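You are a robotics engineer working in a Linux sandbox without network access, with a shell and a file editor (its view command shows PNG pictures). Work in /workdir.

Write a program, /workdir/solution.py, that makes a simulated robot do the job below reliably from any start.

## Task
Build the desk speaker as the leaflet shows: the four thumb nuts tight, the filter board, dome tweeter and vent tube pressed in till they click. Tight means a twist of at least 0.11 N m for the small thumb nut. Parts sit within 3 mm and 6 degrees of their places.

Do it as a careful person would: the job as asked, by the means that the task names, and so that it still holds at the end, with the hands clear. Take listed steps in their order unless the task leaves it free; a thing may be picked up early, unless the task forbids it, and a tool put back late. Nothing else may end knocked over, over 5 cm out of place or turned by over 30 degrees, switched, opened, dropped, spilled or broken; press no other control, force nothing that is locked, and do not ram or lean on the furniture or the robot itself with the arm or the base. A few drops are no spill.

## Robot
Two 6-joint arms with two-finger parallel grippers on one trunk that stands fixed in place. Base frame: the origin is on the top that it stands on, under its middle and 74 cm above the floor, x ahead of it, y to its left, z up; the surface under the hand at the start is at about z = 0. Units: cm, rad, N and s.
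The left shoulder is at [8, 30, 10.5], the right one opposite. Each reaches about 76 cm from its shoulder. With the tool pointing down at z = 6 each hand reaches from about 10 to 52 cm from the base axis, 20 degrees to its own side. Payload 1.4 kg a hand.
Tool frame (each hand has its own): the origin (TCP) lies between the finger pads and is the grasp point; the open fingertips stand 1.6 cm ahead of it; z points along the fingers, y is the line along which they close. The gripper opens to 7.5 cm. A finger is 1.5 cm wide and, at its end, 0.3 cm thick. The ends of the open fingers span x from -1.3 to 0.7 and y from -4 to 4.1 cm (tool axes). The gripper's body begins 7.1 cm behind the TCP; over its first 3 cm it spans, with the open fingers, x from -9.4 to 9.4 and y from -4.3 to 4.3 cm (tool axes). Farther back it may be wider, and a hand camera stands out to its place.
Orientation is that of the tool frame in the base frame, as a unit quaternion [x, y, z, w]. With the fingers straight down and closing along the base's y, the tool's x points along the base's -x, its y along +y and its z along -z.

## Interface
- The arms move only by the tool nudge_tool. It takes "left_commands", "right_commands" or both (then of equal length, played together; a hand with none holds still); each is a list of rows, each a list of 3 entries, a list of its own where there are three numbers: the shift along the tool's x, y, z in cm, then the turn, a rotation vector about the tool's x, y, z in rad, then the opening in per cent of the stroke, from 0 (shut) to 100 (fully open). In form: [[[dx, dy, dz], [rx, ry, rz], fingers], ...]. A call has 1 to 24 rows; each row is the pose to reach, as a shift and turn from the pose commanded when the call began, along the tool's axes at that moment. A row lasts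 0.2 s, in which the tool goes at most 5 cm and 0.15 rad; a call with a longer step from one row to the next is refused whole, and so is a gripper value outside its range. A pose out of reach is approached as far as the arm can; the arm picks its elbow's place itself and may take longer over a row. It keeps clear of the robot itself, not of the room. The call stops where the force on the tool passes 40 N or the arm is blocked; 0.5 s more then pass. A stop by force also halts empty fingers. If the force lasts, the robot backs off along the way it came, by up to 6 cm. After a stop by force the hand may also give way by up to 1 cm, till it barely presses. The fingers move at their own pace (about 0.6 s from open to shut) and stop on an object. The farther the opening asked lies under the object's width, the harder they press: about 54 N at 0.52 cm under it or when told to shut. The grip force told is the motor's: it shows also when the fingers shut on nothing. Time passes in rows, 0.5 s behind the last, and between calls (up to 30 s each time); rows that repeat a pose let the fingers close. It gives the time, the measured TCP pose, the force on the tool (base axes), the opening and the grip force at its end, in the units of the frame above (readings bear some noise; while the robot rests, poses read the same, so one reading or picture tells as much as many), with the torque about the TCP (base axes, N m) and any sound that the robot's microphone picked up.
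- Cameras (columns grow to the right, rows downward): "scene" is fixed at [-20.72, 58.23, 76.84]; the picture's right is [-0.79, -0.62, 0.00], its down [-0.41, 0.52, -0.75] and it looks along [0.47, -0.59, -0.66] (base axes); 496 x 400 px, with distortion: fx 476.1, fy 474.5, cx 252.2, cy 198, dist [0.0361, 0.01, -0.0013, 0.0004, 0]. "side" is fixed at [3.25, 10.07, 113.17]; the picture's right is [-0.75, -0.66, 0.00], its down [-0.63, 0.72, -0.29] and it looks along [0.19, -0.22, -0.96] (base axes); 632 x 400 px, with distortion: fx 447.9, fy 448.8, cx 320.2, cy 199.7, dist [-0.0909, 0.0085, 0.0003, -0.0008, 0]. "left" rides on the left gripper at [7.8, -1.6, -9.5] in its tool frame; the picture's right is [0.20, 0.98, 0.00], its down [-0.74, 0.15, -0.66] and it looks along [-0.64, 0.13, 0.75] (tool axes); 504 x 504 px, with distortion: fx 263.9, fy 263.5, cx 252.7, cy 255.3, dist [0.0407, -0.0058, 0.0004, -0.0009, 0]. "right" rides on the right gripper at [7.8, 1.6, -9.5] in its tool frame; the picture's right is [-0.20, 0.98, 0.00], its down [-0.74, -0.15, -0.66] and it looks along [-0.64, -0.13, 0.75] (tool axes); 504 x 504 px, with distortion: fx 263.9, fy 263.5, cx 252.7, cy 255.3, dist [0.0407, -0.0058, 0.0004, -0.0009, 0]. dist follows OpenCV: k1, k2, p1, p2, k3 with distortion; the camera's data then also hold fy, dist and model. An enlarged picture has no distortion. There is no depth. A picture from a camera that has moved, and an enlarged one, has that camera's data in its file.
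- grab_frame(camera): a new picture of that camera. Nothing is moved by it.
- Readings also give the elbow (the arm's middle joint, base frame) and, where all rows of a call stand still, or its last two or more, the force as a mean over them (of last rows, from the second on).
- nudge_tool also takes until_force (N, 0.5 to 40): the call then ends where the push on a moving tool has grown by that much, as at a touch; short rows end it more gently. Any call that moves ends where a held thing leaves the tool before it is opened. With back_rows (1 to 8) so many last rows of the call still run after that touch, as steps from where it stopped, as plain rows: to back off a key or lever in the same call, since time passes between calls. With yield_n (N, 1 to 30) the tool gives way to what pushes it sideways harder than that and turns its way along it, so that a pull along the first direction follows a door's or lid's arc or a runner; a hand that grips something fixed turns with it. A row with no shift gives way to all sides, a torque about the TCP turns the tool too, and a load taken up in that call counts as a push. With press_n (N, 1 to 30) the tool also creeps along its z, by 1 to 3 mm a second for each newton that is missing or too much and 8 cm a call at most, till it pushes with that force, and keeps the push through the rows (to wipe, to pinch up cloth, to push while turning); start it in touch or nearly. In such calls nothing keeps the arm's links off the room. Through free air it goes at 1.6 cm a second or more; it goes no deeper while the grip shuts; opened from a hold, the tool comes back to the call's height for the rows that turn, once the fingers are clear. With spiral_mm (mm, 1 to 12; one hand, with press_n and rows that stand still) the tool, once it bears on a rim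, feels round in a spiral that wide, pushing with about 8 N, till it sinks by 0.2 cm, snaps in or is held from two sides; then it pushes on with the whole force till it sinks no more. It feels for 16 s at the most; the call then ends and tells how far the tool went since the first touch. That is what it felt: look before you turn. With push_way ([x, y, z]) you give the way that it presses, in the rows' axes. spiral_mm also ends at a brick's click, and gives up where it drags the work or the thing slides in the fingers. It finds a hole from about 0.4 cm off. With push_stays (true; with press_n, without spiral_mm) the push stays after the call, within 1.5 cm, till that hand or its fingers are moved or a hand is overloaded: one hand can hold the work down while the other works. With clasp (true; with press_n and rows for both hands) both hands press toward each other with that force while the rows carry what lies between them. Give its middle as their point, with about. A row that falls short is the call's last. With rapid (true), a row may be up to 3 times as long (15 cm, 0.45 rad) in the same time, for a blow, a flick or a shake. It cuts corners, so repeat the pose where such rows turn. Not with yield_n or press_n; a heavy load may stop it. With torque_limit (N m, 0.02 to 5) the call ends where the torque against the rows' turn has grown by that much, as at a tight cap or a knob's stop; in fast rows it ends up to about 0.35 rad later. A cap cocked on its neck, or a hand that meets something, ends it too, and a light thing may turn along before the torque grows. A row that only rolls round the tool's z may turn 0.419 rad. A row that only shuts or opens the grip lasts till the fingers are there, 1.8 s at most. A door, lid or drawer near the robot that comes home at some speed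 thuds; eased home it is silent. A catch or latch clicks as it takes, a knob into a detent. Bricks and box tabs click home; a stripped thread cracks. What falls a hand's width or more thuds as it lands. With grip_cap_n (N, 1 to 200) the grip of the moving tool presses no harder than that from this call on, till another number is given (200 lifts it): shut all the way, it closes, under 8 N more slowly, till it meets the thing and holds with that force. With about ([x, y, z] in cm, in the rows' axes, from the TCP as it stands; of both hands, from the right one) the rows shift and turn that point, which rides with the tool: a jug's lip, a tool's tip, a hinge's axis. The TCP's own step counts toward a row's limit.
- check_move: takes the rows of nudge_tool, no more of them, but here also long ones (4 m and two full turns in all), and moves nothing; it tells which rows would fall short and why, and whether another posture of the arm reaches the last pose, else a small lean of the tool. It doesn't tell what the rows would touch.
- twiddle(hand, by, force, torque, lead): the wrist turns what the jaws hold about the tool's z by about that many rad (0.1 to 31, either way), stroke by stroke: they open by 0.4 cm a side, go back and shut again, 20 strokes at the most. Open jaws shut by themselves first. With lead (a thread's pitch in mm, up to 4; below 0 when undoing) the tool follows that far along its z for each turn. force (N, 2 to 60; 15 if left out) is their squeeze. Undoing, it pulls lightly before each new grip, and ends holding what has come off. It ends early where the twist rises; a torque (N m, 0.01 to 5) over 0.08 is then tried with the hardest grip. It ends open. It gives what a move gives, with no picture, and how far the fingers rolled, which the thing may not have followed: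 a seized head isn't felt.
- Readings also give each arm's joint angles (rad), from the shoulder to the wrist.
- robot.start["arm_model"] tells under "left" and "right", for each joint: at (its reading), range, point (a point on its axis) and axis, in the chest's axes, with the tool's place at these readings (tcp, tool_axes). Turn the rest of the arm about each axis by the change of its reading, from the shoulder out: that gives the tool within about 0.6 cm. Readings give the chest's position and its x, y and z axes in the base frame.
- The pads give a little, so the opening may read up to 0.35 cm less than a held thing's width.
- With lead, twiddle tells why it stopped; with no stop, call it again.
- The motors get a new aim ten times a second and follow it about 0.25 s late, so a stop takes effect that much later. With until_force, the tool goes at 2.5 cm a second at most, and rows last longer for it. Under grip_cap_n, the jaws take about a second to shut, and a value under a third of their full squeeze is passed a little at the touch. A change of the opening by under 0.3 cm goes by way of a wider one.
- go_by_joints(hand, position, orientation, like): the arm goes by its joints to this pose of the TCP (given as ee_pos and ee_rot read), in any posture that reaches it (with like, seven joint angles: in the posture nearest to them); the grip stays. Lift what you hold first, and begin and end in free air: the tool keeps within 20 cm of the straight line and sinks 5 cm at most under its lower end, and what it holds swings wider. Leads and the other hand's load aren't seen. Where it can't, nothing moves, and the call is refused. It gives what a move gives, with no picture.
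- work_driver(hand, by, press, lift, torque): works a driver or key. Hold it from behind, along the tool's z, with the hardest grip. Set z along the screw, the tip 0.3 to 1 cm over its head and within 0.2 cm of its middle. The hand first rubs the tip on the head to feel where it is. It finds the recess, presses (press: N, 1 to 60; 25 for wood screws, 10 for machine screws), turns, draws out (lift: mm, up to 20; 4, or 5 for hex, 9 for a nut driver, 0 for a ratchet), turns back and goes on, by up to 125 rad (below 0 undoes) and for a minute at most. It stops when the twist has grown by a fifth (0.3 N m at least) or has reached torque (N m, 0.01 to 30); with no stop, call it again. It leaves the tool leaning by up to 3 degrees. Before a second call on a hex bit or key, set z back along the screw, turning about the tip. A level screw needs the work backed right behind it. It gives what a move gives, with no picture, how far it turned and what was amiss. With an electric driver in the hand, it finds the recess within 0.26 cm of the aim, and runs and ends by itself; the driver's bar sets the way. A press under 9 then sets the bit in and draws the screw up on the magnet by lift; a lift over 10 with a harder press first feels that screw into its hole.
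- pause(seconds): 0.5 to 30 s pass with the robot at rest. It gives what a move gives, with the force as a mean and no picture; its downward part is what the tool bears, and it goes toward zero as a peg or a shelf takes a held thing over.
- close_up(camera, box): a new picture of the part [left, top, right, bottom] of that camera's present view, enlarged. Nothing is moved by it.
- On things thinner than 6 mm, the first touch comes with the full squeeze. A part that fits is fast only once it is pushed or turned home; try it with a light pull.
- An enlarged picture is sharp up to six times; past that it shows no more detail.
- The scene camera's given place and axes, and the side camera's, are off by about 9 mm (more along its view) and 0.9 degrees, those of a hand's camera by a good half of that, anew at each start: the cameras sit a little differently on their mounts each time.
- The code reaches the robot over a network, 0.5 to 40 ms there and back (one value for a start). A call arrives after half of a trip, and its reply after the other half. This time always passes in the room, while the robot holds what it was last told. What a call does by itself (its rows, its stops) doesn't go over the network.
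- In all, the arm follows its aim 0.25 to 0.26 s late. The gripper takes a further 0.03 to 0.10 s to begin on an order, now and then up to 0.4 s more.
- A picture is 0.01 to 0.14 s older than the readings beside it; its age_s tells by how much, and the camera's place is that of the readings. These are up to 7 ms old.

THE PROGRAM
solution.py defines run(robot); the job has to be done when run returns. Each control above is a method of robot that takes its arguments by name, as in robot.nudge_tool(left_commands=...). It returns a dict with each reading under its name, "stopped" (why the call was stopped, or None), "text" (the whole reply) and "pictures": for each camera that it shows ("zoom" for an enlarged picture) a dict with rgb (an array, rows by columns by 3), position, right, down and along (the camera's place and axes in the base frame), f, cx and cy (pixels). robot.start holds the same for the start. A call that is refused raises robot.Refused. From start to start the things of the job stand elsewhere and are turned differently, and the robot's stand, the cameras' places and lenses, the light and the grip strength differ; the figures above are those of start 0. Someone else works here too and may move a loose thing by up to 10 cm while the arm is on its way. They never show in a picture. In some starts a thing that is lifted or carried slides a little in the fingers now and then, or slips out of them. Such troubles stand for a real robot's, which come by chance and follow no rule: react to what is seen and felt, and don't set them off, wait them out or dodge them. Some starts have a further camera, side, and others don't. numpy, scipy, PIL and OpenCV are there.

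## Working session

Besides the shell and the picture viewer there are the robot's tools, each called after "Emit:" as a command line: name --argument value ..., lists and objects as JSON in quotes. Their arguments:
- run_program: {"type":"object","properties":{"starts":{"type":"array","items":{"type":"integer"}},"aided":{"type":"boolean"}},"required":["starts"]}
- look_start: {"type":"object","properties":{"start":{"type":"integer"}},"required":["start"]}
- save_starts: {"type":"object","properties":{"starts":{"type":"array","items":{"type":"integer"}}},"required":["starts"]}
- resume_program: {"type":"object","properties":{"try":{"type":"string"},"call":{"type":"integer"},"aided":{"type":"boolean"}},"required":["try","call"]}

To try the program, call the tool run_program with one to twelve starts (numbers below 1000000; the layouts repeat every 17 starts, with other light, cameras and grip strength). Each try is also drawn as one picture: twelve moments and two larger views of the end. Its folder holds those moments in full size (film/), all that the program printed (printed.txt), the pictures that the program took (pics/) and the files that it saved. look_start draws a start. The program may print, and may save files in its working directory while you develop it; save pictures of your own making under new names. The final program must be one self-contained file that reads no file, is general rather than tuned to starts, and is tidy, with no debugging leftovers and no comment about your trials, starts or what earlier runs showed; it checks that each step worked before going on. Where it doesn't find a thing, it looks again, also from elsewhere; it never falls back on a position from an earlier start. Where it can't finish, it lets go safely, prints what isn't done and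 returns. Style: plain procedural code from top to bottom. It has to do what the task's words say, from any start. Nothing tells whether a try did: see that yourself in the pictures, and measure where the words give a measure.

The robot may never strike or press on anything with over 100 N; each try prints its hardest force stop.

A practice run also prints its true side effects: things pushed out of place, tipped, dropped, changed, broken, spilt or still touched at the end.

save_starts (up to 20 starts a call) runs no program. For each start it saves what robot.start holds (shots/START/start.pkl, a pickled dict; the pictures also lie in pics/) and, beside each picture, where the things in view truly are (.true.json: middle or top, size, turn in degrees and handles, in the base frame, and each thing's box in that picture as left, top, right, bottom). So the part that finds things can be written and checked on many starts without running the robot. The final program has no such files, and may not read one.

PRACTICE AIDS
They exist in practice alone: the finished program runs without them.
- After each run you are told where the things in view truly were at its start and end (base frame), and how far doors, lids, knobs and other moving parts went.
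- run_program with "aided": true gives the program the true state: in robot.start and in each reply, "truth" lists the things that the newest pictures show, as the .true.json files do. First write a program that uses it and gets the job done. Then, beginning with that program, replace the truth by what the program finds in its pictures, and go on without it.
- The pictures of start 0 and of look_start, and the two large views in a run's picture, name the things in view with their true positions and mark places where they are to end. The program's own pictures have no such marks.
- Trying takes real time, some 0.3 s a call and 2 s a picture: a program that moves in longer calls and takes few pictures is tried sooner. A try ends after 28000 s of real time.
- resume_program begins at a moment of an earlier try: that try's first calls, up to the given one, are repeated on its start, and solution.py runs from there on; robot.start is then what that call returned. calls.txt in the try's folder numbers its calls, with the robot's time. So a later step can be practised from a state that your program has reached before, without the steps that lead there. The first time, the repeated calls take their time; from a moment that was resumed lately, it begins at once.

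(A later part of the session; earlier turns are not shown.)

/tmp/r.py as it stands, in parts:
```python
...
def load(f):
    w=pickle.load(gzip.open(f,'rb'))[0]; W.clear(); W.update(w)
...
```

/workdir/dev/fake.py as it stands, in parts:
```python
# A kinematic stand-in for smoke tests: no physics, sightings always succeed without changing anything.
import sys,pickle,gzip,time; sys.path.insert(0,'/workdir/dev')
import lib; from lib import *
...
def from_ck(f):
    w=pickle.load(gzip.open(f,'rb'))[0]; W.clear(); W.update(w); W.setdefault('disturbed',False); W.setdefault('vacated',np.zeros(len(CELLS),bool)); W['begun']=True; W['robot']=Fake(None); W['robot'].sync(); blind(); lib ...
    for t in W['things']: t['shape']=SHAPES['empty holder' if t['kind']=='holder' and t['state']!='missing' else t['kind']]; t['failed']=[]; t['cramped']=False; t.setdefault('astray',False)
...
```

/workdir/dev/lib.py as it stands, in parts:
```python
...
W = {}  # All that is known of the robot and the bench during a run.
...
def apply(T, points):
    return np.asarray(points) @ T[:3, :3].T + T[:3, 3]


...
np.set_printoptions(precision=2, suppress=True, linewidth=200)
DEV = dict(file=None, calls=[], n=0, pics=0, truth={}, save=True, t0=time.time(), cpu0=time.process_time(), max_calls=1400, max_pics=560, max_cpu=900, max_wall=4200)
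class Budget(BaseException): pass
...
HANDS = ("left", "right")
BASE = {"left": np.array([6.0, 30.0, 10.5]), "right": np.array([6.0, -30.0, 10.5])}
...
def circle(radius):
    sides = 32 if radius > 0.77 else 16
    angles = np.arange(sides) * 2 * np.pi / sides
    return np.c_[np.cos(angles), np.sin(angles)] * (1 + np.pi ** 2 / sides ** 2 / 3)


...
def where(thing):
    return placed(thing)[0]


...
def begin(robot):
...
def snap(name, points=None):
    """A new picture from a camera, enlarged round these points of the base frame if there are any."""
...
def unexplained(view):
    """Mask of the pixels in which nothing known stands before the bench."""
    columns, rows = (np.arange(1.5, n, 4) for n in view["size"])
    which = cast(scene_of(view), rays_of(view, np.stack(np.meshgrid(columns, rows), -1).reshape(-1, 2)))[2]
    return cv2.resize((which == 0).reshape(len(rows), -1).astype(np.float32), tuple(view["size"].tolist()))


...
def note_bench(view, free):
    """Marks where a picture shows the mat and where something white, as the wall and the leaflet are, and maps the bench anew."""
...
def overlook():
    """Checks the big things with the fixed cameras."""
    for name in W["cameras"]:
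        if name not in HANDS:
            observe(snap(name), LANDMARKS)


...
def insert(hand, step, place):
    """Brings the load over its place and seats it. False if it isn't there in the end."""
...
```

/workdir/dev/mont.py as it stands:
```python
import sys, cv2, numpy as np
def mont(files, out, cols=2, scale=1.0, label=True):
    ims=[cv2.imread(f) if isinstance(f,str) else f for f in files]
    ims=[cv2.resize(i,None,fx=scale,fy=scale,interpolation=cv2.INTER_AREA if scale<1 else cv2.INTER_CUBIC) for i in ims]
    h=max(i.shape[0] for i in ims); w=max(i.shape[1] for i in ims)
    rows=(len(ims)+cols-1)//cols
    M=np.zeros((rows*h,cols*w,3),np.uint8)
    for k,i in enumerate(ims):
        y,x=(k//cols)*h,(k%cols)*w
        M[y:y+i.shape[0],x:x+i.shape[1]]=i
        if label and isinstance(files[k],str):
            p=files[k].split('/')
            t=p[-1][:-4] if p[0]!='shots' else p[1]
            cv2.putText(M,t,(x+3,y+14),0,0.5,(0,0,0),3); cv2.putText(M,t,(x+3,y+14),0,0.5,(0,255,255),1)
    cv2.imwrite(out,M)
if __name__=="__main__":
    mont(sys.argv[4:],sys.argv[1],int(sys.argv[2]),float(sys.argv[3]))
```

```bash
cd /workdir; dev/sum.sh 019 | cut -c1-1300
```

```text
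122 BEGIN ,,,,,,|0:r16s dropped(board)  lost(board) .r16sep?|1:r0sep+|2:r0ep+!+|3:r0ep+|4:r8ep+|5:r8ep+|6:r0sep+|7:l8sep+|8:l8sep+|9:r0ep+[r-8 4.5]ttT|10:r0ep?[r-8 4.6]ttT|11:r0ep+[r0 4.2]tttT|12:r0 lost(nut) r0ep+[r0 4.2]ttT|13:r8ssep+|14:l0sep+ || t=985.7 calls [498] rss 203 cpu 107 wall 2385
123 BEGIN s,,,s,,,s.......|0:l0*ep?|1:r16>sl8sep+|2:l0eep+!+|3:l-8sep+|4:l24sep+|5:l24ep+|6:l32ep+|7:l44s SLID(baffle) sseep+|8:l0sep+|9:l0sep+[l-8 4.5]ttT|10:l0sep+[l0 4.2]ttT|11:l0ep+[l-8 4.5]ttT|12:l24sep+[l0 4.2]tttT|13:l0ep+|14:l0ep+ || t=953.5 calls [503] rss 201 cpu 116 wall 2378
124 BEGIN sss,s,,s,,,..|0:l16ssseep+|1:r16ep?!?|2:r0eep+!+|3:r8ep+|4:r24ssep+|5:r0ep+|6:r8sep+|7:l8sep+|8:l0seps+|9:r16eeeeeeeel0sssep+[l-8 4.5]tttT|10:r16eps+[l0 4.2]tttT|11:r8eep+[r0 4.1]ttT|12:r24eeep+[l0 4.1]sttT|13:r8ep+!+|14:l8ssep+ || t=1200.7 calls [625] rss 202 cpu 135 wall 2697
126 BEGIN ,,,,,,|0:r24>ssr0seep+|1:r16sep+|2:r0eps+!+|3:r0*ss*eep+|4:r0ep+|5:r0ep+|6:r8s SLID(dowel) eep+|7:l8sssep+|8:l8ssep+|9:r0ep+[r-8 4.5]ttT|10:r24eep+[r0 4.2]ttT|11:r0ep+[r-8 4.5]ttT|12:r0ssep+[r0 4.1]ttT|13:r8seps+!+|14:l8sep+ || t=1027.3 calls [537] rss 204 cpu 106 wall 2456
127 BEGIN ,,,,,,........|0:r8>l0sep?|1:l24sep+|2:l0ep+!+|3:l0ep+|4:l0ep+|5:l0ep+|6:l16ep+|7:l8ssep+|8:l0sep+|9:l0ep+[l0 4.2]ttT|10:l0ep+[l-8 4.3]ttT|11:l32 lost(nut) l32ssep+[l0 4.2]ttT|12:l44seep+[l0 4.2]ttT|13:l8ep+|14:l8ep+s || t=993.9 calls [511] rss 203 cpu 128 wall 2450
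128 BEGIN ~,,,s,,,s.|0:l0ep+|1:l24 MAKEWAY(right) **s**ep+|2:r-24sr-24seep+!+|3:l0ep+|4:l8 MAKEWAY(right) sep+|5:l-16**ep+|6:l8 MAKEWAY(right) ep+|7:l32>sssl8ssssep+|8:l0ssep+|9:l0ep+[l-8 4.7]tttT|10:l16ep+[l-8 4.5]ttT|11:l24 MAKEWAY(right) ep+[l0 1.6]ttT|12:l32 MAKEWAY(right) seeep+[l-8 4.6]ttT|13:l16ep+|14:l24ep+ || t=1113.1 calls [572] rss 205 cpu 163 wall 2750
129 BEGIN ,,,,,,......|0:r0>sl0sseep+|1:l24sep+|2:l0ep+!+|3:l0ep+|4:l0ep+|5:l8s SLID(dowel) sep+|6:l24seps+|7:l16sssep+|8:l0sep+|9:l0*ep+[l0 4.2]tttT|10:l0ep+[l-8 4.5]ttT|11:l24seep+[l-8 4.3]ttT|12:r32ssssseep+[l0 4.2]ttT|13:l8ep+!+|14:l0ssep+!+ || t=1043.4 calls [544] rss 198 cpu 117 wall 2529
131 BEGIN s,,,,,,s.....|0:r16ssseep+|1:l24sep+|2:l0sep+!+|3:l0ep+|4:l8ep+|5:l16ep+|6:r48eep+|7:l24sssep+|8:l0sssep+|9:l0ep+[l0 4.3]ttT|10:l16sep+[l-8 4.3]ttT|11:l16sep+[l-8 4.5]ttT|12:l36ssep+[l0 4.2]ttT|13:l0ep+|14:l0ssep+!+s || t=962.6 calls [510] rss 200 cpu 108 wall 2425
132 BEGIN ~*s,,,,s,, lost(board) .....,...s,.,.s,|0: BRING  LEANT s LEANT s lost(cabinet) .. LEANT s,.. LEANT , BRING  LEANT s lost(cabinet) .. LEANT s,. LEANT ,... LEANT s,. BRING  LEANT  lost(cabinet) .. LEANT ,.. LEANT ,.. LEANT , BRING(none) ... LEANT ,. LEANT  LEANT s,.,.s,s,,s,ss,...s, FLIP(cabinet) s,s, MAKEWAY(right) ss,.s,s, FAILED(0) |1: BRING ss lost(cabinet) ..,..s,.....,s,,.s MAKEWAY(right) ss,.,..s, MAKEWAY(left) s,.,......s,,s,. LEANT s LEANT , LEANT  LEANT , MAKEWAY(right)  LEANT  LEANT *ss,*,,s,s,., LEANT s LEANT  LEANT , LEANT , LEANT  LEANT s,...... LEANT s,.. LEANT , LEANT  LEANT s,,,,,s,s,, MAKEWAY(right) ss,s,,s,,r8ss HELDUP  HELDUP e HELDUP  HELDUP e HELDUP  HELDUP e HELDUP  HELDUP e HELDUP  HELDUP e HELDUP  SLID(ring)  HELDUP e HELDUP  SLID(ring)  HELDUP e HELDUP  HELDUP e SLID(ring) sssr8sss HELDUP  HELDUP e HELDUP  SLID(ring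)  HELDUP e HELDUP  HELDUP e HELDUP  HELDUP e HELDUP  HELDUP e HELDUP  HELDUP e HELDUP  HELDUP e HELDUP  SLID(ring)  HELDUP ess SLID(ring) r8s HELDUP  HELDUP e HELDUP  HELDUP e HELDUP  HELDUP e HELDUP  HELDUP e HELDUP  HELDUP e HELDUP  HELDUP e HELDUP  HELDUP e HELDUP  HELDUP essr8s HELDUP  HELDUP e HELDUP  HELDUP e HELDUP  HELDUP e HELDUP  SLID(ring)  HELDUP e HELDUP  SLID(ring)  HELDUP e HELDUP  SLID(ring)  HELDUP e HELDUP  HELDUP e
133 BEGIN ,,, lost(ring) ,,,....,|0:l8seep+|1:l0ep+|2:l0ep+!+|3:l0ep+|4:l0ep+|5:l32ep+|6:r24>l0ep+|7:l16sep+|8:l0ssep+|9:l-8ep+[l-8 4.5]ttT|10:l0ep+[l-8 4.6]tttT|11:l16sep+[l-8 4.5]ttttT|12:r36>sl0sep+[l-8 4.5]ttT|13:l8ep+|14:l0ep+ || t=997.2 calls [520] rss 202 cpu 116 wall 2423
136 BEGIN ,,,,,,|0:r16ssep?|1:r16sep+|2:r0ep+!+|3:r0 SLID(dowel) ep+|4:r0*ep+|5:r16* SLID(dowel)  SLID(dowel) eeep+|6:r0ep+|7:l8 MAKEWAY(right)  dropped(baffle)  lost(baffle) .NOPLAN DRAG(none) NOPLAN FAILED(7)  || t=362.8 calls [225] rss 202 cpu 69 wall 765
138 BEGIN ,,,,,,.|0: BRING  BRING  BRING s*ss SLID(cabinet) sl8 MAKEWAY(right) **ep+|1:r-16>**l8sep+|2:l0eep+!+|3:l0ep+|4:l8 MAKEWAY(right) ep+|5:r40>*l0ep+|6:l24 MAKEWAY(right) ep?|7:r24>ssl24s MAKEWAY(right) sssep+|8:NOPLAN DRAG sl48s*seeeeeeee*sssl8ss SLID(driver) ep+|9:l0sep+[l0 4.2]ttT|10:l0ep+[l0 4.3]ttT|11:l24eep?[l0 4.2]tttT|12:l32sep+[l0 4.3]tttttT|13:l24sep+!+|14:NOPLAN DRAG ssr36>sssl0ssep+ || t=1406.1 calls [735] rss 201 cpu 181 wall 2932
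```

```bash
cd /workdir; cat > /tmp/st.sh <<'E'
#!/bin/bash
# st.sh run_startN step
awk -v a="CHECKPOINT step $2 " -v b="CHECKPOINT step $(($2+1)) " 'index($0,a){p=1} index($0,b){p=0} p' /workdir/runs/$1/log.txt | grep -v "guard\|leaflet\|bolts" | sed 's/nudge_tool //; s/lag \[[^]]*\]//'
E
chmod +x /tmp/st.sh; /tmp/st.sh 019_start136 7 | grep -v " fit s[ci]" | cut -c1-170 | head -50; python3 /tmp/t11.py runs/019_start136/ck7.pkl baffle | cut -c1-500 | tail -14
```

```text
[211] CHECKPOINT step 7 call 211 cpu 61 wall 709
[213] PLAN baffle ('left', 0, 8, 0, True, 1.57) 
[213] travel right [-0.69 -0.18  1.48  1.2   1.59  0.02] 52
[214] right t=340.0 rows 20  at [ 28.61 -49.29  25.92]  F [-0.1, -0.1, -0.2] gap 2.07 0.0 
[214] travel left [ 0.1  -0.27  2.28  1.02  1.45 -1.2 ] 40
[215] left t=344.2 rows 18  at [26.39 29.98  6.25]  F [2.8, 0.4, 1.4] gap 6.85 0.0 
[216] fit left pic84 baffle loose share 0.79 col 1.00 blur 9.7 d [ 0.35 -0.25  0.02] [-0.2 -0.3 -0.2]
[217] left t=347.3 rows 12  at [26.52 29.68  2.28]  F [-0.2, -0.4, -0.4] gap 6.85 0.1 
[218] fit left pic85 baffle loose share 0.81 col 1.00 blur 2.4 d [-0.01 -0.11 -0.01] [-0.1 -0.1  0.2]
[219] left t=349.7 rows 9  at [26.73 29.66  2.01]  F [-0.2, 0.4, -1.3] gap 6.85 0.1 
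[219] settle [ 0.02 -0.01 -0.01] [-0.17  0.13 -0.2 ]
[220] left t=350.8 rows 2  at [26.68 29.71  2.01]  F [-0.5, -0.8, -0.1] gap 5.63 53.4 
[221] left t=352.3 rows 5  at [26.48 29.72  5.64]  F [-0.3, -0.2, -2.2] gap 5.71 0.2 
[222] fit left pic86 baffle held share 0.21 col 0.73 blur 3.3 d [-0.06  0.21  0.11] [0.3 0.8 0.3]
[222] fit left pic86 baffle held share 0.00 col 0.00 blur 10.0 d [0. 0. 0.] [0. 0. 0.]
[222] MAKEWAY right
[222] travel left [ 1.35  0.64  0.98  1.49  1.41 -1.49] 68
[223] left t=354.8 rows 19  at [26.64 29.68  5.84]  F [0.8, -0.4, 0.2] gap 0.0 41.8 stopped in row 1 (left hand): the held thing left the tool; th
[223] travel left [ 1.35  0.64  0.98  1.49  1.41 -1.49] 67
[223] dropped baffle
[223] lost baffle [28.62 31.22  4.14]
[223] tile scene 1445.9671558282184 [29.  29.   0.5]
[224] try scene baffle [29.61 28.64] score -1.44 share 0.84 part 0.96 px 11694 match 0.95
[224] try scene baffle [29.61 27.69] score -1.55 share 0.81 part 0.96 px 11750 match 0.94
[224] try scene baffle [29.61 27.69] score -1.58 share 0.51 part 0.96 px 12067 match 0.82
[224] FOUND baffle [28.57 30.86 -0.17] yaw -176 
[224] PLAN baffle None 
[224] DRAG baffle False
[224] PLAN baffle None cramped
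[224] FAILED 7 baffle
[224] travel left [-0.7  -0.16  1.49  1.21  1.57 -0.03] 41
[225] left t=362.8 rows 19  at [28.86 49.35 25.97]  F [0.0, -1.0, -0.7] gap 0.0 41.5 
[225] end cabinet loose [ 18.68 -13.09  -0.05] 
[225] end baffle loose [28.57 30.86 -0.17] 
[225] end holder loose [ 34.62 -25.86   0.06] 
[225] end driver loose [24.94  7.17  0.13] 
[225] end brace fitted [ 18.52 -11.29   1.15] 
[225] end ring fitted [ 19.08 -17.67   1.16] 
[225] end tweeter loose [45.83 -1.12 -0.05] 
[225] end tube loose [47.08 -9.05 -0.01] 
[225] end board fitted [18.13 -6.91  1.13] 
[225] end nut loose [ 47.02 -44.65  -0.  ] 
[225] end nut loose [ 50.44 -34.69  -0.  ] 
[225] end nut loose [29.55 -4.79 -0.07] 
[225] end nut loose [ 18.79 -39.77   0.  ] 
[225] end dowel fitted [ 13.79 -23.84   5.37] 
[225] end dowel fitted [11.99 -3.32  5.31] 
[225] end dowel fitted [ 25.34 -22.83   5.39] 
[225] end dowel fitted [23.54 -2.31  5.34] 
[225] rss 202 cpu 69.412301523 pics 87 wall 764.5570087432861
[   4.88   -0.08 -176.87]
left 80
(0.43, 3, 24, 12, array([ 0.18, -0.16,  2.4 ,  0.42,  1.67,  0.18]), [(0.4, 'tool', 'baffle', array([33., 28.,  2.])), (0.6, 'tool', 'floor', array([33., 28.,  1.]))])
(0.43, 4, 24, 12, array([-0.29, -0.16,  2.4 ,  0.42,  1.46, -0.23]), [(0.4, 'tool', 'baffle', array([32., 35.,  2.])), (0.6, 'tool', 'floor', array([33., 39.,  1.]))])
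(0.4, 3, 16, 12, array([ 0.15, -0.04,  2.26,  0.58,  1.64,  0.17]), [(0.4, 'tool', 'baffle', array([35., 28.,  2.])), (0.6, 'tool', 'floor', array([33., 28.,  1.]))])
(0.4, 3, 32, 12, array([ 0.2 , -0.27,  2.54,  0.26,  1.71,  0.19]), [(0.4, 'tool', 'baffle', array([32., 28.,  2.])), (0.6, 'tool', 'floor', array([33., 28.,  1.]))])
(0.4, 4, 16, 12, array([-0.27, -0.04,  2.26,  0.58,  1.5 , -0.22]), [(0.4, 'tool', 'baffle', array([34., 35.,  2.])), (0.5, 'tool', 'floor', array([33., 39.,  1.]))])
right 7
(-0.33, 0, 44, 12, array([ 1.15,  1.07,  0.62,  0.79,  1.14, -0.59]), [(-0.3, 'tool', 'driver', array([28., 13.,  4.])), (0.6, 'tool', 'baffle', array([31., 29.,  4.]))])
(-0.65, 0, 48, 12, array([ 1.15,  1.04,  0.81,  0.56,  1.1 , -0.56]), [(-0.7, 'tool', 'floor', array([31., 17.,  0.])), (-0.1, 'tool', 'baffle', array([24., 27.,  1.]))])
(-1.07, 1, 48, 12, array([ 1.27,  1.07,  0.8 ,  0.38,  1.58, -0.06]), [(-1.1, 'tool', 'floor', array([24., 20., -0.])), (-0.1, 'tool', 'baffle', array([23., 33.,  1.]))])
(-2.76, 0, 56, 12, array([ 1.12,  0.93,  1.1 ,  0.25,  1.01, -0.52]), [(-2.8, 'tool', 'floor', array([32., 14., -2.])), (-0.3, 'tool', 'baffle', array([24., 27.,  1.]))])
(-3.24, 1, 56, 12, array([ 1.26,  0.94,  1.14,  0.03,  1.56, -0.06]), [(-3.2, 'tool', 'floor', array([23., 18., -2.])), (-0.6, 'tool', 'baffle', array([23., 24.,  1.]))])
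spots 70 193
```

View /workdir/runs/019_start136/film.png

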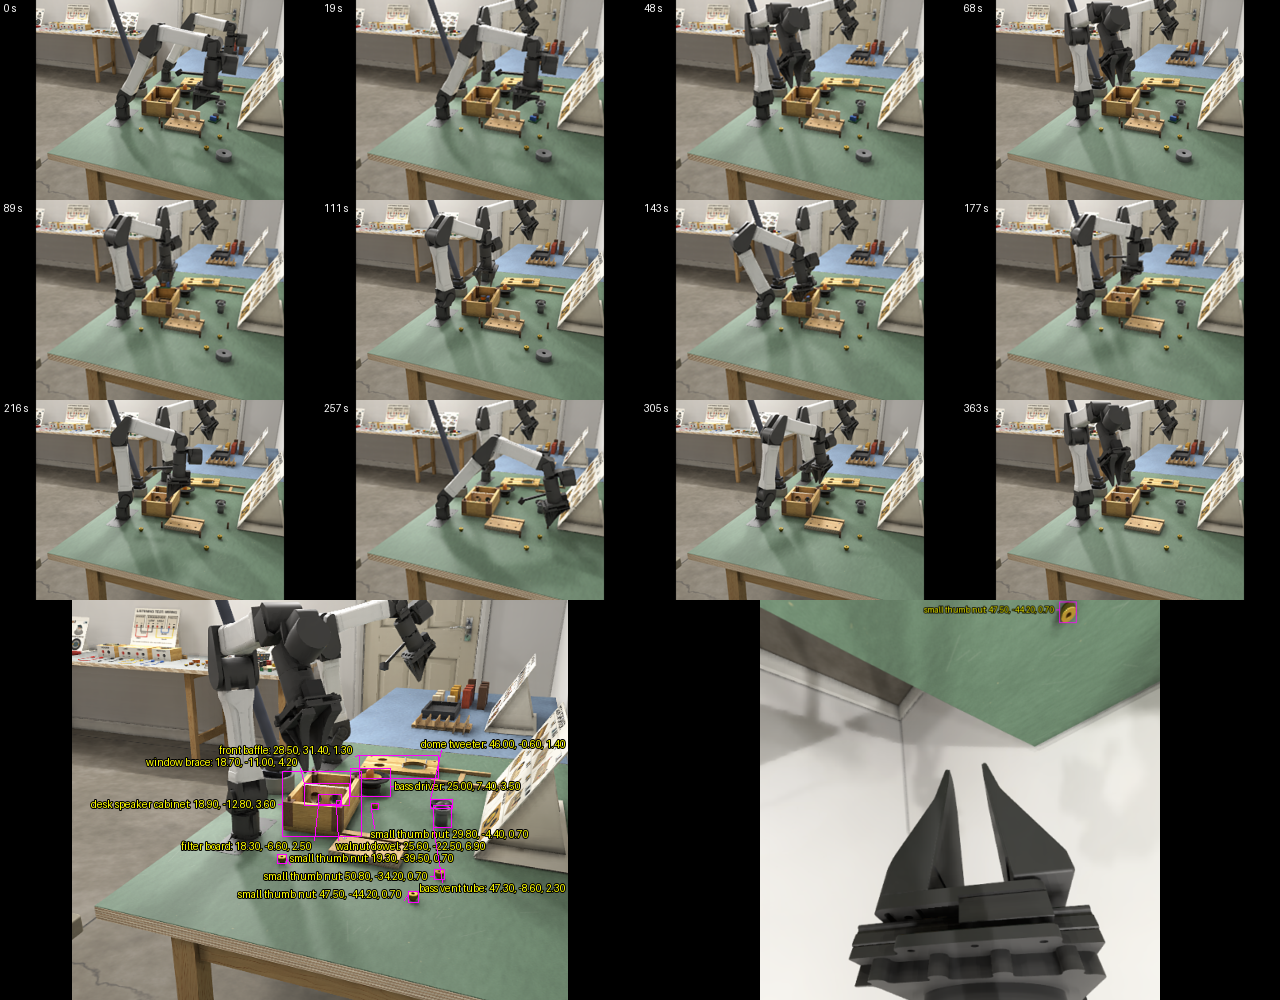

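```bash
cd /workdir; grep -v "guard\|bolts\| try \| fit " runs/019_start132/log.txt | sed 's/nudge_tool //; s/lag \[[^]]*\]//' | cut -c1-260 | awk '/BRING/{n++} n<2' | grep -n "" | sed -n '1,14p;60,140p' | cut -c1-230
```

```text
1:[1] pause right t=1.1 rows 0 {'seconds': 0.5} at [ 38.77 -22.1   12.31] lag  F [-0.4, -1.1, -0.3] gap 7.52 0.1 
2:[2] FOUND cabinet [ 48.56 -10.49   0.  ] yaw 1 
3:[2] FOUND baffle [ 76.07 -16.13   0.84] yaw -179 
4:[2] FOUND holder [25.87 -3.28 -0.  ] yaw -180 
5:[2] leaflet 1.1 False
6:[3] leaflet 1.1 False
7:[4] leaflet 1.1 False
8:[5] leaflet 1.1 False
9:[5] travel left [0.   0.15 1.59 1.35 1.57 0.  ] 15
10:[6] left t=9.3 rows 4  at [33.99 29.8  13.95]  F [3.1, -0.5, 1.4] gap 7.49 0.1 
11:[7] left t=11.6 rows 9  at [33.94 29.77 13.95]  F [-1.0, -0.1, -0.6] gap 7.49 0.1 
12:[8] left t=12.6 rows 2  at [33.94 29.77 13.95]  F [-0.8, -0.4, -1.2] gap 7.49 0.0 
13:[9] fingers left share 0.66 [-0.92  0.17  0.79]
14:[10] left t=14.7 rows 2  at [33.95 29.76 13.95]  F [-0.8, -0.1, -1.0] gap 2.48 0.0 
60:[29] travel right [ 0.6  -0.03  1.48  1.29  1.57  0.  ] 14
61:[30] right t=62.8 rows 8  at [ 30.27 -13.13  21.74]  F [2.6, -0.5, -0.2] gap 2.48 0.1  stops so far: 1, the hardest at 40 N
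62:[30] sag [ 0.51  0.22  0.07 -0.02  0.02 -0.  ]
63:[30] scan right 17.34777466968357
64:[31] leaflet 1.1 False
65:[31] travel right [0.47 0.03 1.49 1.31 1.5  0.78] 13
66:[32] right t=68.1 rows 10  at [ 32.28 -11.55  20.06]  F [-2.5, -1.8, -3.5] gap 2.48 0.1  stops so far: 1, the hardest at 40 N
67:[32] scan right 16.66196320820046
68:[33] lost board [ 27.34 -19.83  -0.  ]
69:[33] leaflet 1.1 False
70:[33] travel right [ 0.49  0.04  1.29  1.2   1.53 -0.01] 13
71:[34] right t=72.5 rows 9  at [ 37.37 -12.59  25.92]  F [-0.3, 0.6, -1.0] gap 2.48 0.1  stops so far: 1, the hardest at 40 N
72:[35] leaflet 1.1 False
73:[36] leaflet 1.1 False
74:[36] tile scene 1653.0709245388164 [ 25.  -18.    0.5]
75:[37] FOUND nut [ -0.99 -25.42   0.  ] yaw -0 
76:[37] tile side 376.5712917301507 [ 28.  -26.    0.5]
77:[38] tile scene 285.8075544544644 [-10.  -30.    0.5]
78:[39] FOUND dowel [-5.46 -4.35 -0.  ] yaw 0 
79:[39] tile side 271.67875977478695 [24.  25.   0.5]
80:[40] tile side 150.9296980172149 [74.  -2.   0.5]
81:[41] travel right [ 0.89 -0.02  1.73  1.37  1.54 -0.01] 21
82:[42] right t=89.4 rows 8  at [ 21.06 -10.89  14.99]  F [-1.5, -0.8, -1.7] gap 2.48 0.1  stops so far: 1, the hardest at 40 N
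83:[42] scan right 334.10364209707745
84:[43] FOUND nut [11.1   8.76 -0.  ] yaw -0 
85:[43] leaflet 1.1 False
86:[43] tile scene 95.91175787345472 [75.  -1.   0.5]
87:[44] tile side 91.8256804236101 [-1.   9.   0.5]
88:[45] tile side 91.97299601203798 [55.  25.   0.5]
89:[46] travel right [ 0.43 -0.02  1.76  1.32  1.53 -1.76] 23
90:[47] right t=101.2 rows 13  at [ 34.18 -20.94  14.75]  F [2.4, 3.1, 2.7] gap 2.48 0.1  stops so far: 1, the hardest at 40 N
91:[47] sag [-0.48  0.3   0.02 -0.01 -0.01  0.  ]
92:[47] scan right 153.32905328038981
93:[48] FOUND ring [  6.67 -10.48   0.  ] yaw -0 
94:[48] leaflet 1.1 False
95:[48] tile side 53.065615169306966 [  1.  -42.    0.5]
96:[49] travel right [ 0.41  0.05  1.49  1.3   1.56 -0.79] 17
97:[50] right t=107.9 rows 11  at [ 36.57 -20.41  20.08]  F [-3.1, -1.7, -3.4] gap 2.48 0.1  stops so far: 1, the hardest at 40 N
98:[50] scan right 92.34663007722988
99:[51] leaflet 1.1 False
100:[51] tile side 36.97302218308283 [ 88.  -34.    0.5]
101:[52] travel right [ 1.49  0.13  1.25  1.25  1.52 -0.01] 34
102:[53] right t=116.4 rows 12  at [ 9.21  5.49 23.83]  F [0.7, -2.8, -3.3] gap 2.48 0.0  stops so far: 1, the hardest at 40 N
103:[53] sag [ 0.41 -0.52 -0.03  0.02 -0.01 -0.01]
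104:[53] scan right 76.42291767046127
105:[54] leaflet 1.1 False
106:[54] CHECKPOINT step 0 call 54 cpu 58 wall 297
107:[55] leaflet 1.1 False
108:[56] leaflet 1.1 False
109:[56] BRING ('left', 32, array([33., 24.,  0.]))
110:[56] travel right [-0.71 -0.16  1.5   1.2   1.53 -0.01] 53
111:[57] right t=126.2 rows 20  at [ 31.49 -44.31  26.03]  F [11.6, 16.5, 3.2] gap 2.35 0.1  the right forearm leant on something, up to 13 N stops so far: 1, the hardest at 40 N
112:[57] sag [ 0.84  5.55 -0.74 -0.23  0.01 -0.15]
113:[57] travel left [0.83 0.83 0.8  1.13 1.97 0.75] 67
114:[58] left t=130.4 rows 18  at [44.33 -5.79 10.22]  F [-5.0, 7.3, -3.3] gap 2.99 0.0  the right forearm leant on something, up to 14 N stops so far: 1, the hardest at 40 N
115:[58] sag [-0.4   0.38  0.14 -0.01  0.   -0.  ]
116:[60] leaflet 1.1 False
117:[60] lost cabinet [ 46.92 -12.78  -0.01]
118:[61] leaflet 1.1 False
119:[61] tile side 804.5812829959822 [ 40.  -13.    0.5]
120:[62] tile scene 445.5863022890545 [ 30.  -12.    0.5]
121:[63] travel left [ 0.59 -0.03  1.47  1.3   1.57 -0.01] 43
122:[64] left t=141.8 rows 9  at [30.83 12.41 21.92]  F [2.0, -1.6, 1.9] gap 2.99 0.0  the right forearm leant on something, up to 11 N stops so far: 1, the hardest at 40 N
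123:[64] sag [-0.19 -0.36  0.33  0.01 -0.01 -0.  ]
124:[64] scan left 416.26558339982415
125:[65] leaflet 1.1 False
126:[65] tile scene 142.5972436264633 [-11.  -21.    0.5]
127:[66] tile side 133.73248712287761 [20.  24.   0.5]
128:[67] travel left [ 1.19 -0.03  1.47  1.3   1.57 -0.01] 17
129:[68] left t=148.4 rows 7  at [16.92  2.16 22.2 ]  F [-0.6, 2.7, -2.2] gap 2.99 0.1  the right forearm leant on something, up to 10 N stops so far: 1, the hardest at 40 N
130:[68] scan left 192.41199223560454
131:[69] FOUND cabinet [ 47.03 -12.42  -0.  ] yaw -1 
132:[69] leaflet 1.1 False
```

View /workdir/runs/019_start132/film.png

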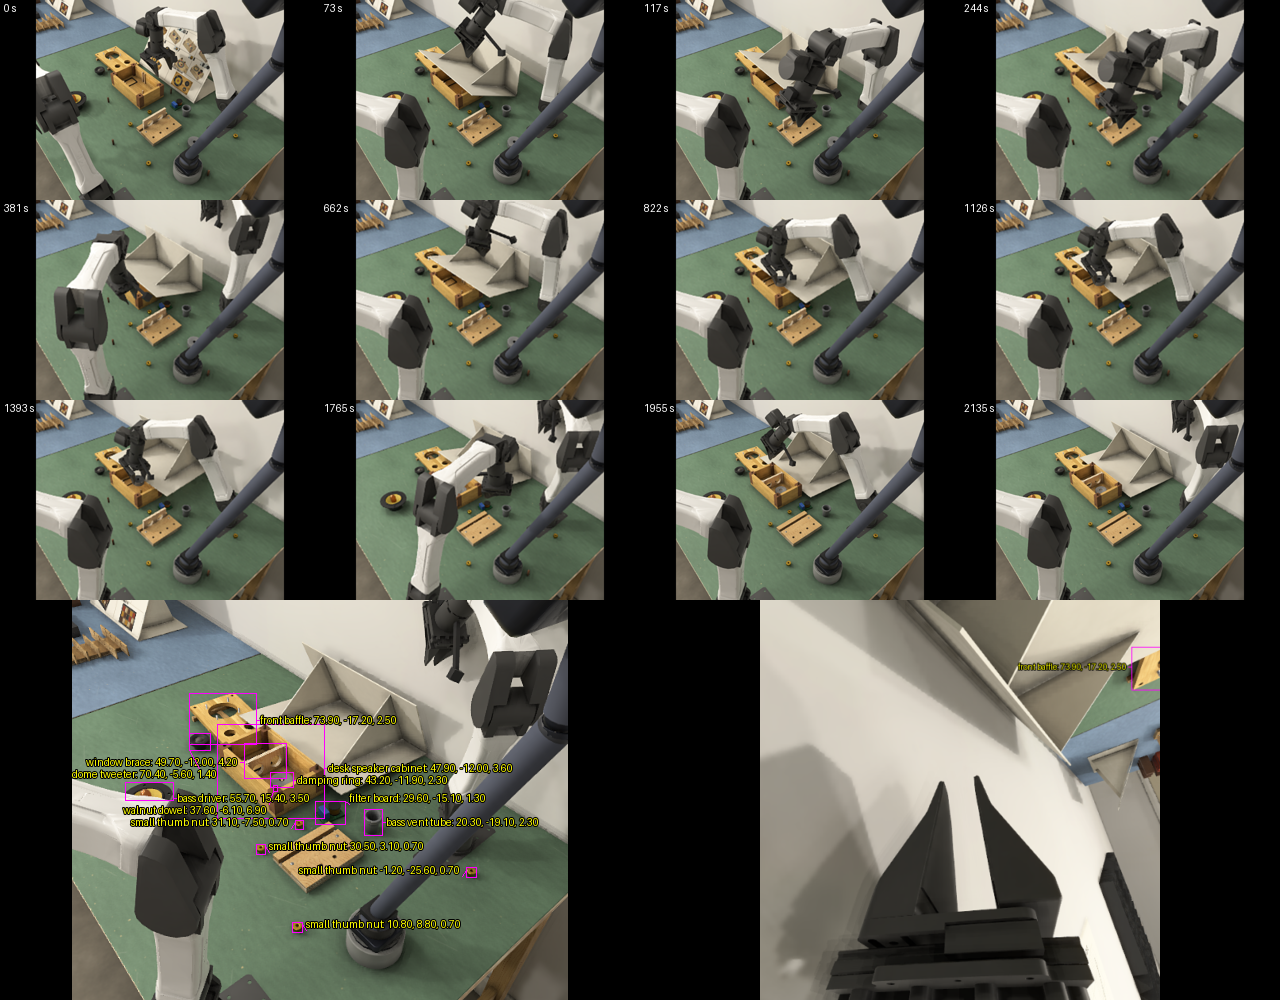

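```bash
cd /workdir; grep -v "guard\|bolts\| try \| fit " runs/019_start132/log.txt | sed 's/nudge_tool //; s/lag \[[^]]*\]//' | sed -n '15,42p' | cut -c1-250; for r in runs/01[5789]_start*; do n=${r##*start}; echo "$((n%17)) $n $(grep leaflet $r/log.txt | head -4 | sed 's/.*leaflet//; s/array//; s/np.float64//' | cut -c1-34| awk '{printf "%.2f ", $1}') $(grep leaflet $r/log.txt | sed -n 4p | sed 's/.*array//; s/np.float64//' | cut -c1-30)"; done | sort -n; ls runs/019_start132/pics | head -20 | tr '\n' ' '; cat /tmp/pic.py
```

```text
[11] fingers left share 0.61 [-0.04  0.03  0.01]
[11] travel left [-0.7  -0.16  1.49  1.22  1.57  0.  ] 27
[12] left t=17.6 rows 10  at [28.88 49.24 25.84]  F [-1.7, -2.9, -4.9] gap 2.48 0.0 
[12] goal blocked [-2.72 -1.72]
[12] goal blocked [-2.72 -1.72]
[12] travel right [0.   0.15 1.59 1.35 1.57 0.  ] no route
[13] right t=19.9 rows 9  at [ 38.73 -22.04  12.27]  F [-1.2, -0.4, 0.1] gap 7.52 0.0 
[14] right t=20.9 rows 2  at [ 38.74 -22.04  12.27]  F [-0.2, 0.2, -0.5] gap 7.52 0.0 
[15] fingers right share 0.64 [-0.18 -0.05 -0.24]
[16] right t=23.0 rows 2  at [ 38.73 -22.01  12.28]  F [-1.9, 0.0, -0.7] gap 2.47 0.0 
[17] fingers right share 0.65 [-0.02  0.02  0.01]
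[17] explore 1.0 14
[17] travel right [-0.7  -0.16  1.49  1.22  1.57  0.  ] 99
[18] right t=28.4 rows 18  at [ 28.19 -18.59  26.97]  F [-1.9, -0.3, -4.9] gap 2.47 0.0 
[19] right t=32.5 rows 18  at [ 26.61 -44.71  28.75]  F [-11.1, 23.9, 5.2] gap 2.36 0.1 
[19] sag [ 2.38  2.03 -4.96 -0.09 -0.01 -0.03]
[19] travel left [ 0.72  0.06  1.48  1.31  1.6  -0.79] 40
[20] left t=37.2 rows 20  at [32.44 12.1  20.04]  F [-3.0, 3.4, -4.0] gap 2.48 0.0 
[20] scan left 14.92623123814314
[21] FOUND driver [56.5  16.41  0.01] yaw -0 
[21] FOUND tweeter [71.   -4.39 -0.  ] yaw -0 
[21] FOUND tube [ 21.11 -18.4   -0.  ] yaw -0 
[21] FOUND nut [31.78 -6.43  0.  ] yaw 0 
[21] FOUND nut [31.11  4.03 -0.  ] yaw 0 
[21] FOUND dowel [27.3  14.53 -0.  ] yaw 0 
[21] FOUND dowel [49.08  3.7  -0.  ] yaw 0 
[21] leaflet 1.4943023 (array([ 45., -26.]), np.float64(-89.99999999999999))
[21] travel left [ 0.62 -0.02  1.47  1.3   1.57  0.01] 13
0 136 1.10 1.24 1.33 1.48  ([56., -2.]), (0.0))
0 68 1.10 1.17 1.31 1.34  ([56.,  1.]), (0.0))
0 85 1.10 1.56 1.58 1.73  ([56., -3.]), (0.0))
1 103 1.41 1.88 1.88 1.88  ([56., 24.]), (0.0))
1 86 1.48 1.84 1.80 1.80  ([57., 25.]), (0.0))
2 104 1.10 1.10 1.10 1.10  [5] leaflet 1.1 False
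2 121 1.10 1.10 1.10 1.10  [5] leaflet 1.1 False
2 138 1.10 1.10 1.10 1.10  [5] leaflet 1.1 False
2 19 1.10 1.10 1.10 1.10  [5] leaflet 1.1 False
2 36 1.10 1.10 1.10 1.10  [5] leaflet 1.1 False
2 87 1.10 1.10 1.10 1.10  [5] leaflet 1.1 False
3 105 1.10 1.10 1.32 1.34  ([52., -1.]), (0.0))
3 122 1.36 1.36 1.43 1.48  ([52., -4.]), (6.0000000000000
3 54 1.10 1.19 1.37 1.54  ([51., -1.]), (0.0))
3 88 1.32 1.29 1.43 1.45  ([51., -2.]), (0.0))
4 106 1.10 1.79 1.76 1.76  ([53., 21.]), (-6.000000000000
4 123 1.18 1.39 1.10 1.10  [5] leaflet 1.1 False
4 72 1.19 1.83 1.80 1.80  ([55., 20.]), (-3.000000000000
4 89 1.38 1.40 1.33 1.33  ([52., 20.]), (0.0))
5 124 1.11 1.39 1.36 1.37  ([56.,  5.]), (-6.000000000000
5 56 1.10 1.10 1.18 1.18  ([58.,  6.]), (-14.99999999999
5 90 1.10 1.22 1.39 1.44  ([57.,  5.]), (-3.000000000000
6 108 1.10 1.55 1.60 1.69  ([58.,  3.]), (0.0))
7 126 1.10 1.56 1.57 1.49  ([56., -8.]), (0.0))
7 75 1.10 1.68 1.68 1.63  ([56., -7.]), (0.0))
7 92 1.10 1.54 1.55 1.65  ([56., -7.]), (0.0))
8 110 1.27 1.81 1.78 1.78  ([55., 23.]), (0.0))
8 127 1.35 1.82 1.78 1.78  ([55., 24.]), (0.0))
9 111 1.10 1.63 1.63 1.50  ([45., -3.]), (-45.0))
9 128 1.10 1.54 1.54 1.72  ([46., -3.]), (-45.0))
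9 77 1.10 1.48 1.54 1.54  ([45., -4.]), (-45.0))
9 94 1.10 1.57 1.58 1.52  ([45., -3.]), (-45.0))
10 129 1.30 1.78 1.64 1.64  ([57., 22.]), (-6.000000000000
10 78 1.37 1.75 1.62 1.62  ([56., 24.]), (-3.000000000000
10 95 1.36 1.77 1.67 1.67  ([56., 22.]), (-3.000000000000
11 113 1.10 1.69 1.53 1.53  ([57., 25.]), (0.0))
12 114 1.25 1.59 1.60 1.60  ([56., 23.]), (3.0000000000000
12 131 1.35 1.71 1.72 1.72  ([55., 25.]), (3.0000000000000
13 115 1.10 1.21 1.21 1.43  ([ 44., -25.]), (-89.999999999
13 132 1.10 1.10 1.10 1.10  [5] leaflet 1.1 False
13 30 1.10 1.10 1.10 1.10  [5] leaflet 1.1 False
13 47 1.10 1.13 1.13 1.68  ([ 44., -26.]), (-89.999999999
13 98 1.10 1.59 1.59 1.86  ([ 44., -26.]), (-89.999999999
14 116 1.10 1.28 1.35 1.35  ([59., 56.]), (-29.99999999999
14 133 1.10 1.16 1.39 1.39  ([52., 24.]), (0.0))
14 65 1.10 1.63 1.68 1.68  ([52., 25.]), (0.0))
15 117 1.10 1.49 1.57 1.57  ([55., 24.]), (6.0000000000000
16 101 1.24 1.66 1.51 1.51  ([57., 24.]), (3.0000000000000
000_left.json 000_left.png 000_right.json 000_right.png 000_scene.json 000_scene.png 000_side.json 000_side.png 002_scene.json 002_scene.png 003_side.json 003_side.png 004_left.json 004_left.png 006_right.json 006_right.png 011_zoom.json 011_zoom.png 013_zoom.json 013_zoom.png # pic.py out cols run:pic ... : montage of the program's pictures by DEV pic number
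import sys,glob,cv2,numpy as np
ims=[]
for a in sys.argv[2:]:
    r,n=a.split(':'); fs=sorted(f for f in glob.glob(f'/workdir/runs/{r}/pics/*.png') if not f.split('/')[-1].startswith('000_'))
    im=cv2.imread(fs[int(n)-1]); s=500/max(im.shape[:2]); im=cv2.resize(im,None,fx=s,fy=s,interpolation=cv2.INTER_AREA); c=np.zeros((500,500,3),np.uint8); c[:im.shape[0],:im.shape[1]]=im
    cv2.putText(c,a[4:],(3,18),0,.6,(0,255,255),2); ims.append(c)
k=int(sys.argv[1]); ims+=[ims[0]*0]*(-len(ims)%k)
cv2.imwrite('/tmp/a.png',np.vstack([np.hstack(ims[i:i+k]) for i in range(0,len(ims),k)]))
```

```bash
cd /workdir; cat > /tmp/lf.py <<'E'
# replays the first pictures of a run (or a saved start) through begin/overlook and draws the white/bare map
import sys,pickle,glob,json; sys.path.insert(0,'/workdir/dev')
import lib; from lib import *
lib.DEV['file']=open('/dev/null','w'); lib.DEV['save']=False; lib.DEV['max_pics']=lib.DEV['max_calls']=10**6; lib.DEV['max_cpu']=1e9
class Replay:
    def __init__(s,run):
        d=f'/workdir/runs/{run}'; s.first=pickle.load(open(d+'/calls.pkl','rb'))[0][2]; s.pics={}
        for f in glob.glob(d+'/pics/000_*.png'):
            j=json.load(open(f[:-4]+'.json')); j['rgb']=cv2.imread(f)[:,:,::-1].copy(); s.pics[f.split('000_')[1][:-4]]=j
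        s.pics={k:s.pics[k] for k in ('scene','side','left','right') if k in s.pics}; s.start=dict(pictures=s.pics)
    def pause(s,seconds): return s.first
    def grab_frame(s,camera): return dict(pictures={camera:s.pics[camera]})
def first_look(run):
    got={}; _f=lib.find_leaflet
    def f(white,bare): got.update(white=white.copy(),bare=bare.copy()); got['T']=_f(white,bare); return got['T']
    lib.find_leaflet=f
    begin(Replay(run)); overlook()
    for hand in HANDS:
        view=snap(hand); note_bench(view,unexplained(view))
    lib.find_leaflet=_f
    return got
def draw(got,run):
    img=np.dstack([got['white']*255,got['bare']*120+got['white']*255,got['white']*255+(W['tall']>5)*90*(1-got['white'])]).astype(np.uint8); k=3
    img=cv2.resize(img,None,fx=k,fy=k,interpolation=0); px=lambda p:(int((p[1]+85.5)*k),int((p[0]+25.5)*k))
    for h in HANDS: cv2.circle(img,px(BASE[h]),12,(255,0,0),2); cv2.circle(img,px(where(W[h])[:2,3]),5,(0,255,255),2)
    if got['T'] is not None: cv2.polylines(img,[np.array([px(p) for p in apply(got['T'],[(0,-22,0),(0,22,0),(20,22,0),(20,-22,0)])])],True,(255,0,255),1)
    cv2.putText(img,run,(3,18),0,.6,(0,255,255),2); return img
if __name__=='__main__':
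    ims=[draw(first_look(r),r) for r in sys.argv[1:]]; ims+=[ims[0]*0]*(-len(ims)%2)
    cv2.imwrite('/tmp/b.png',np.vstack([np.hstack(ims[i:i+2]) for i in range(0,len(ims),2)]))
E
python3 /tmp/lf.py 019_start132 015_start30 018_start115 019_start123 019_start138 018_start116; python3 dev/mont.py /tmp/a.png 2 1 runs/019_start132/pics/000_{scene,side,left,right}.png
```

```text
(no output)
```

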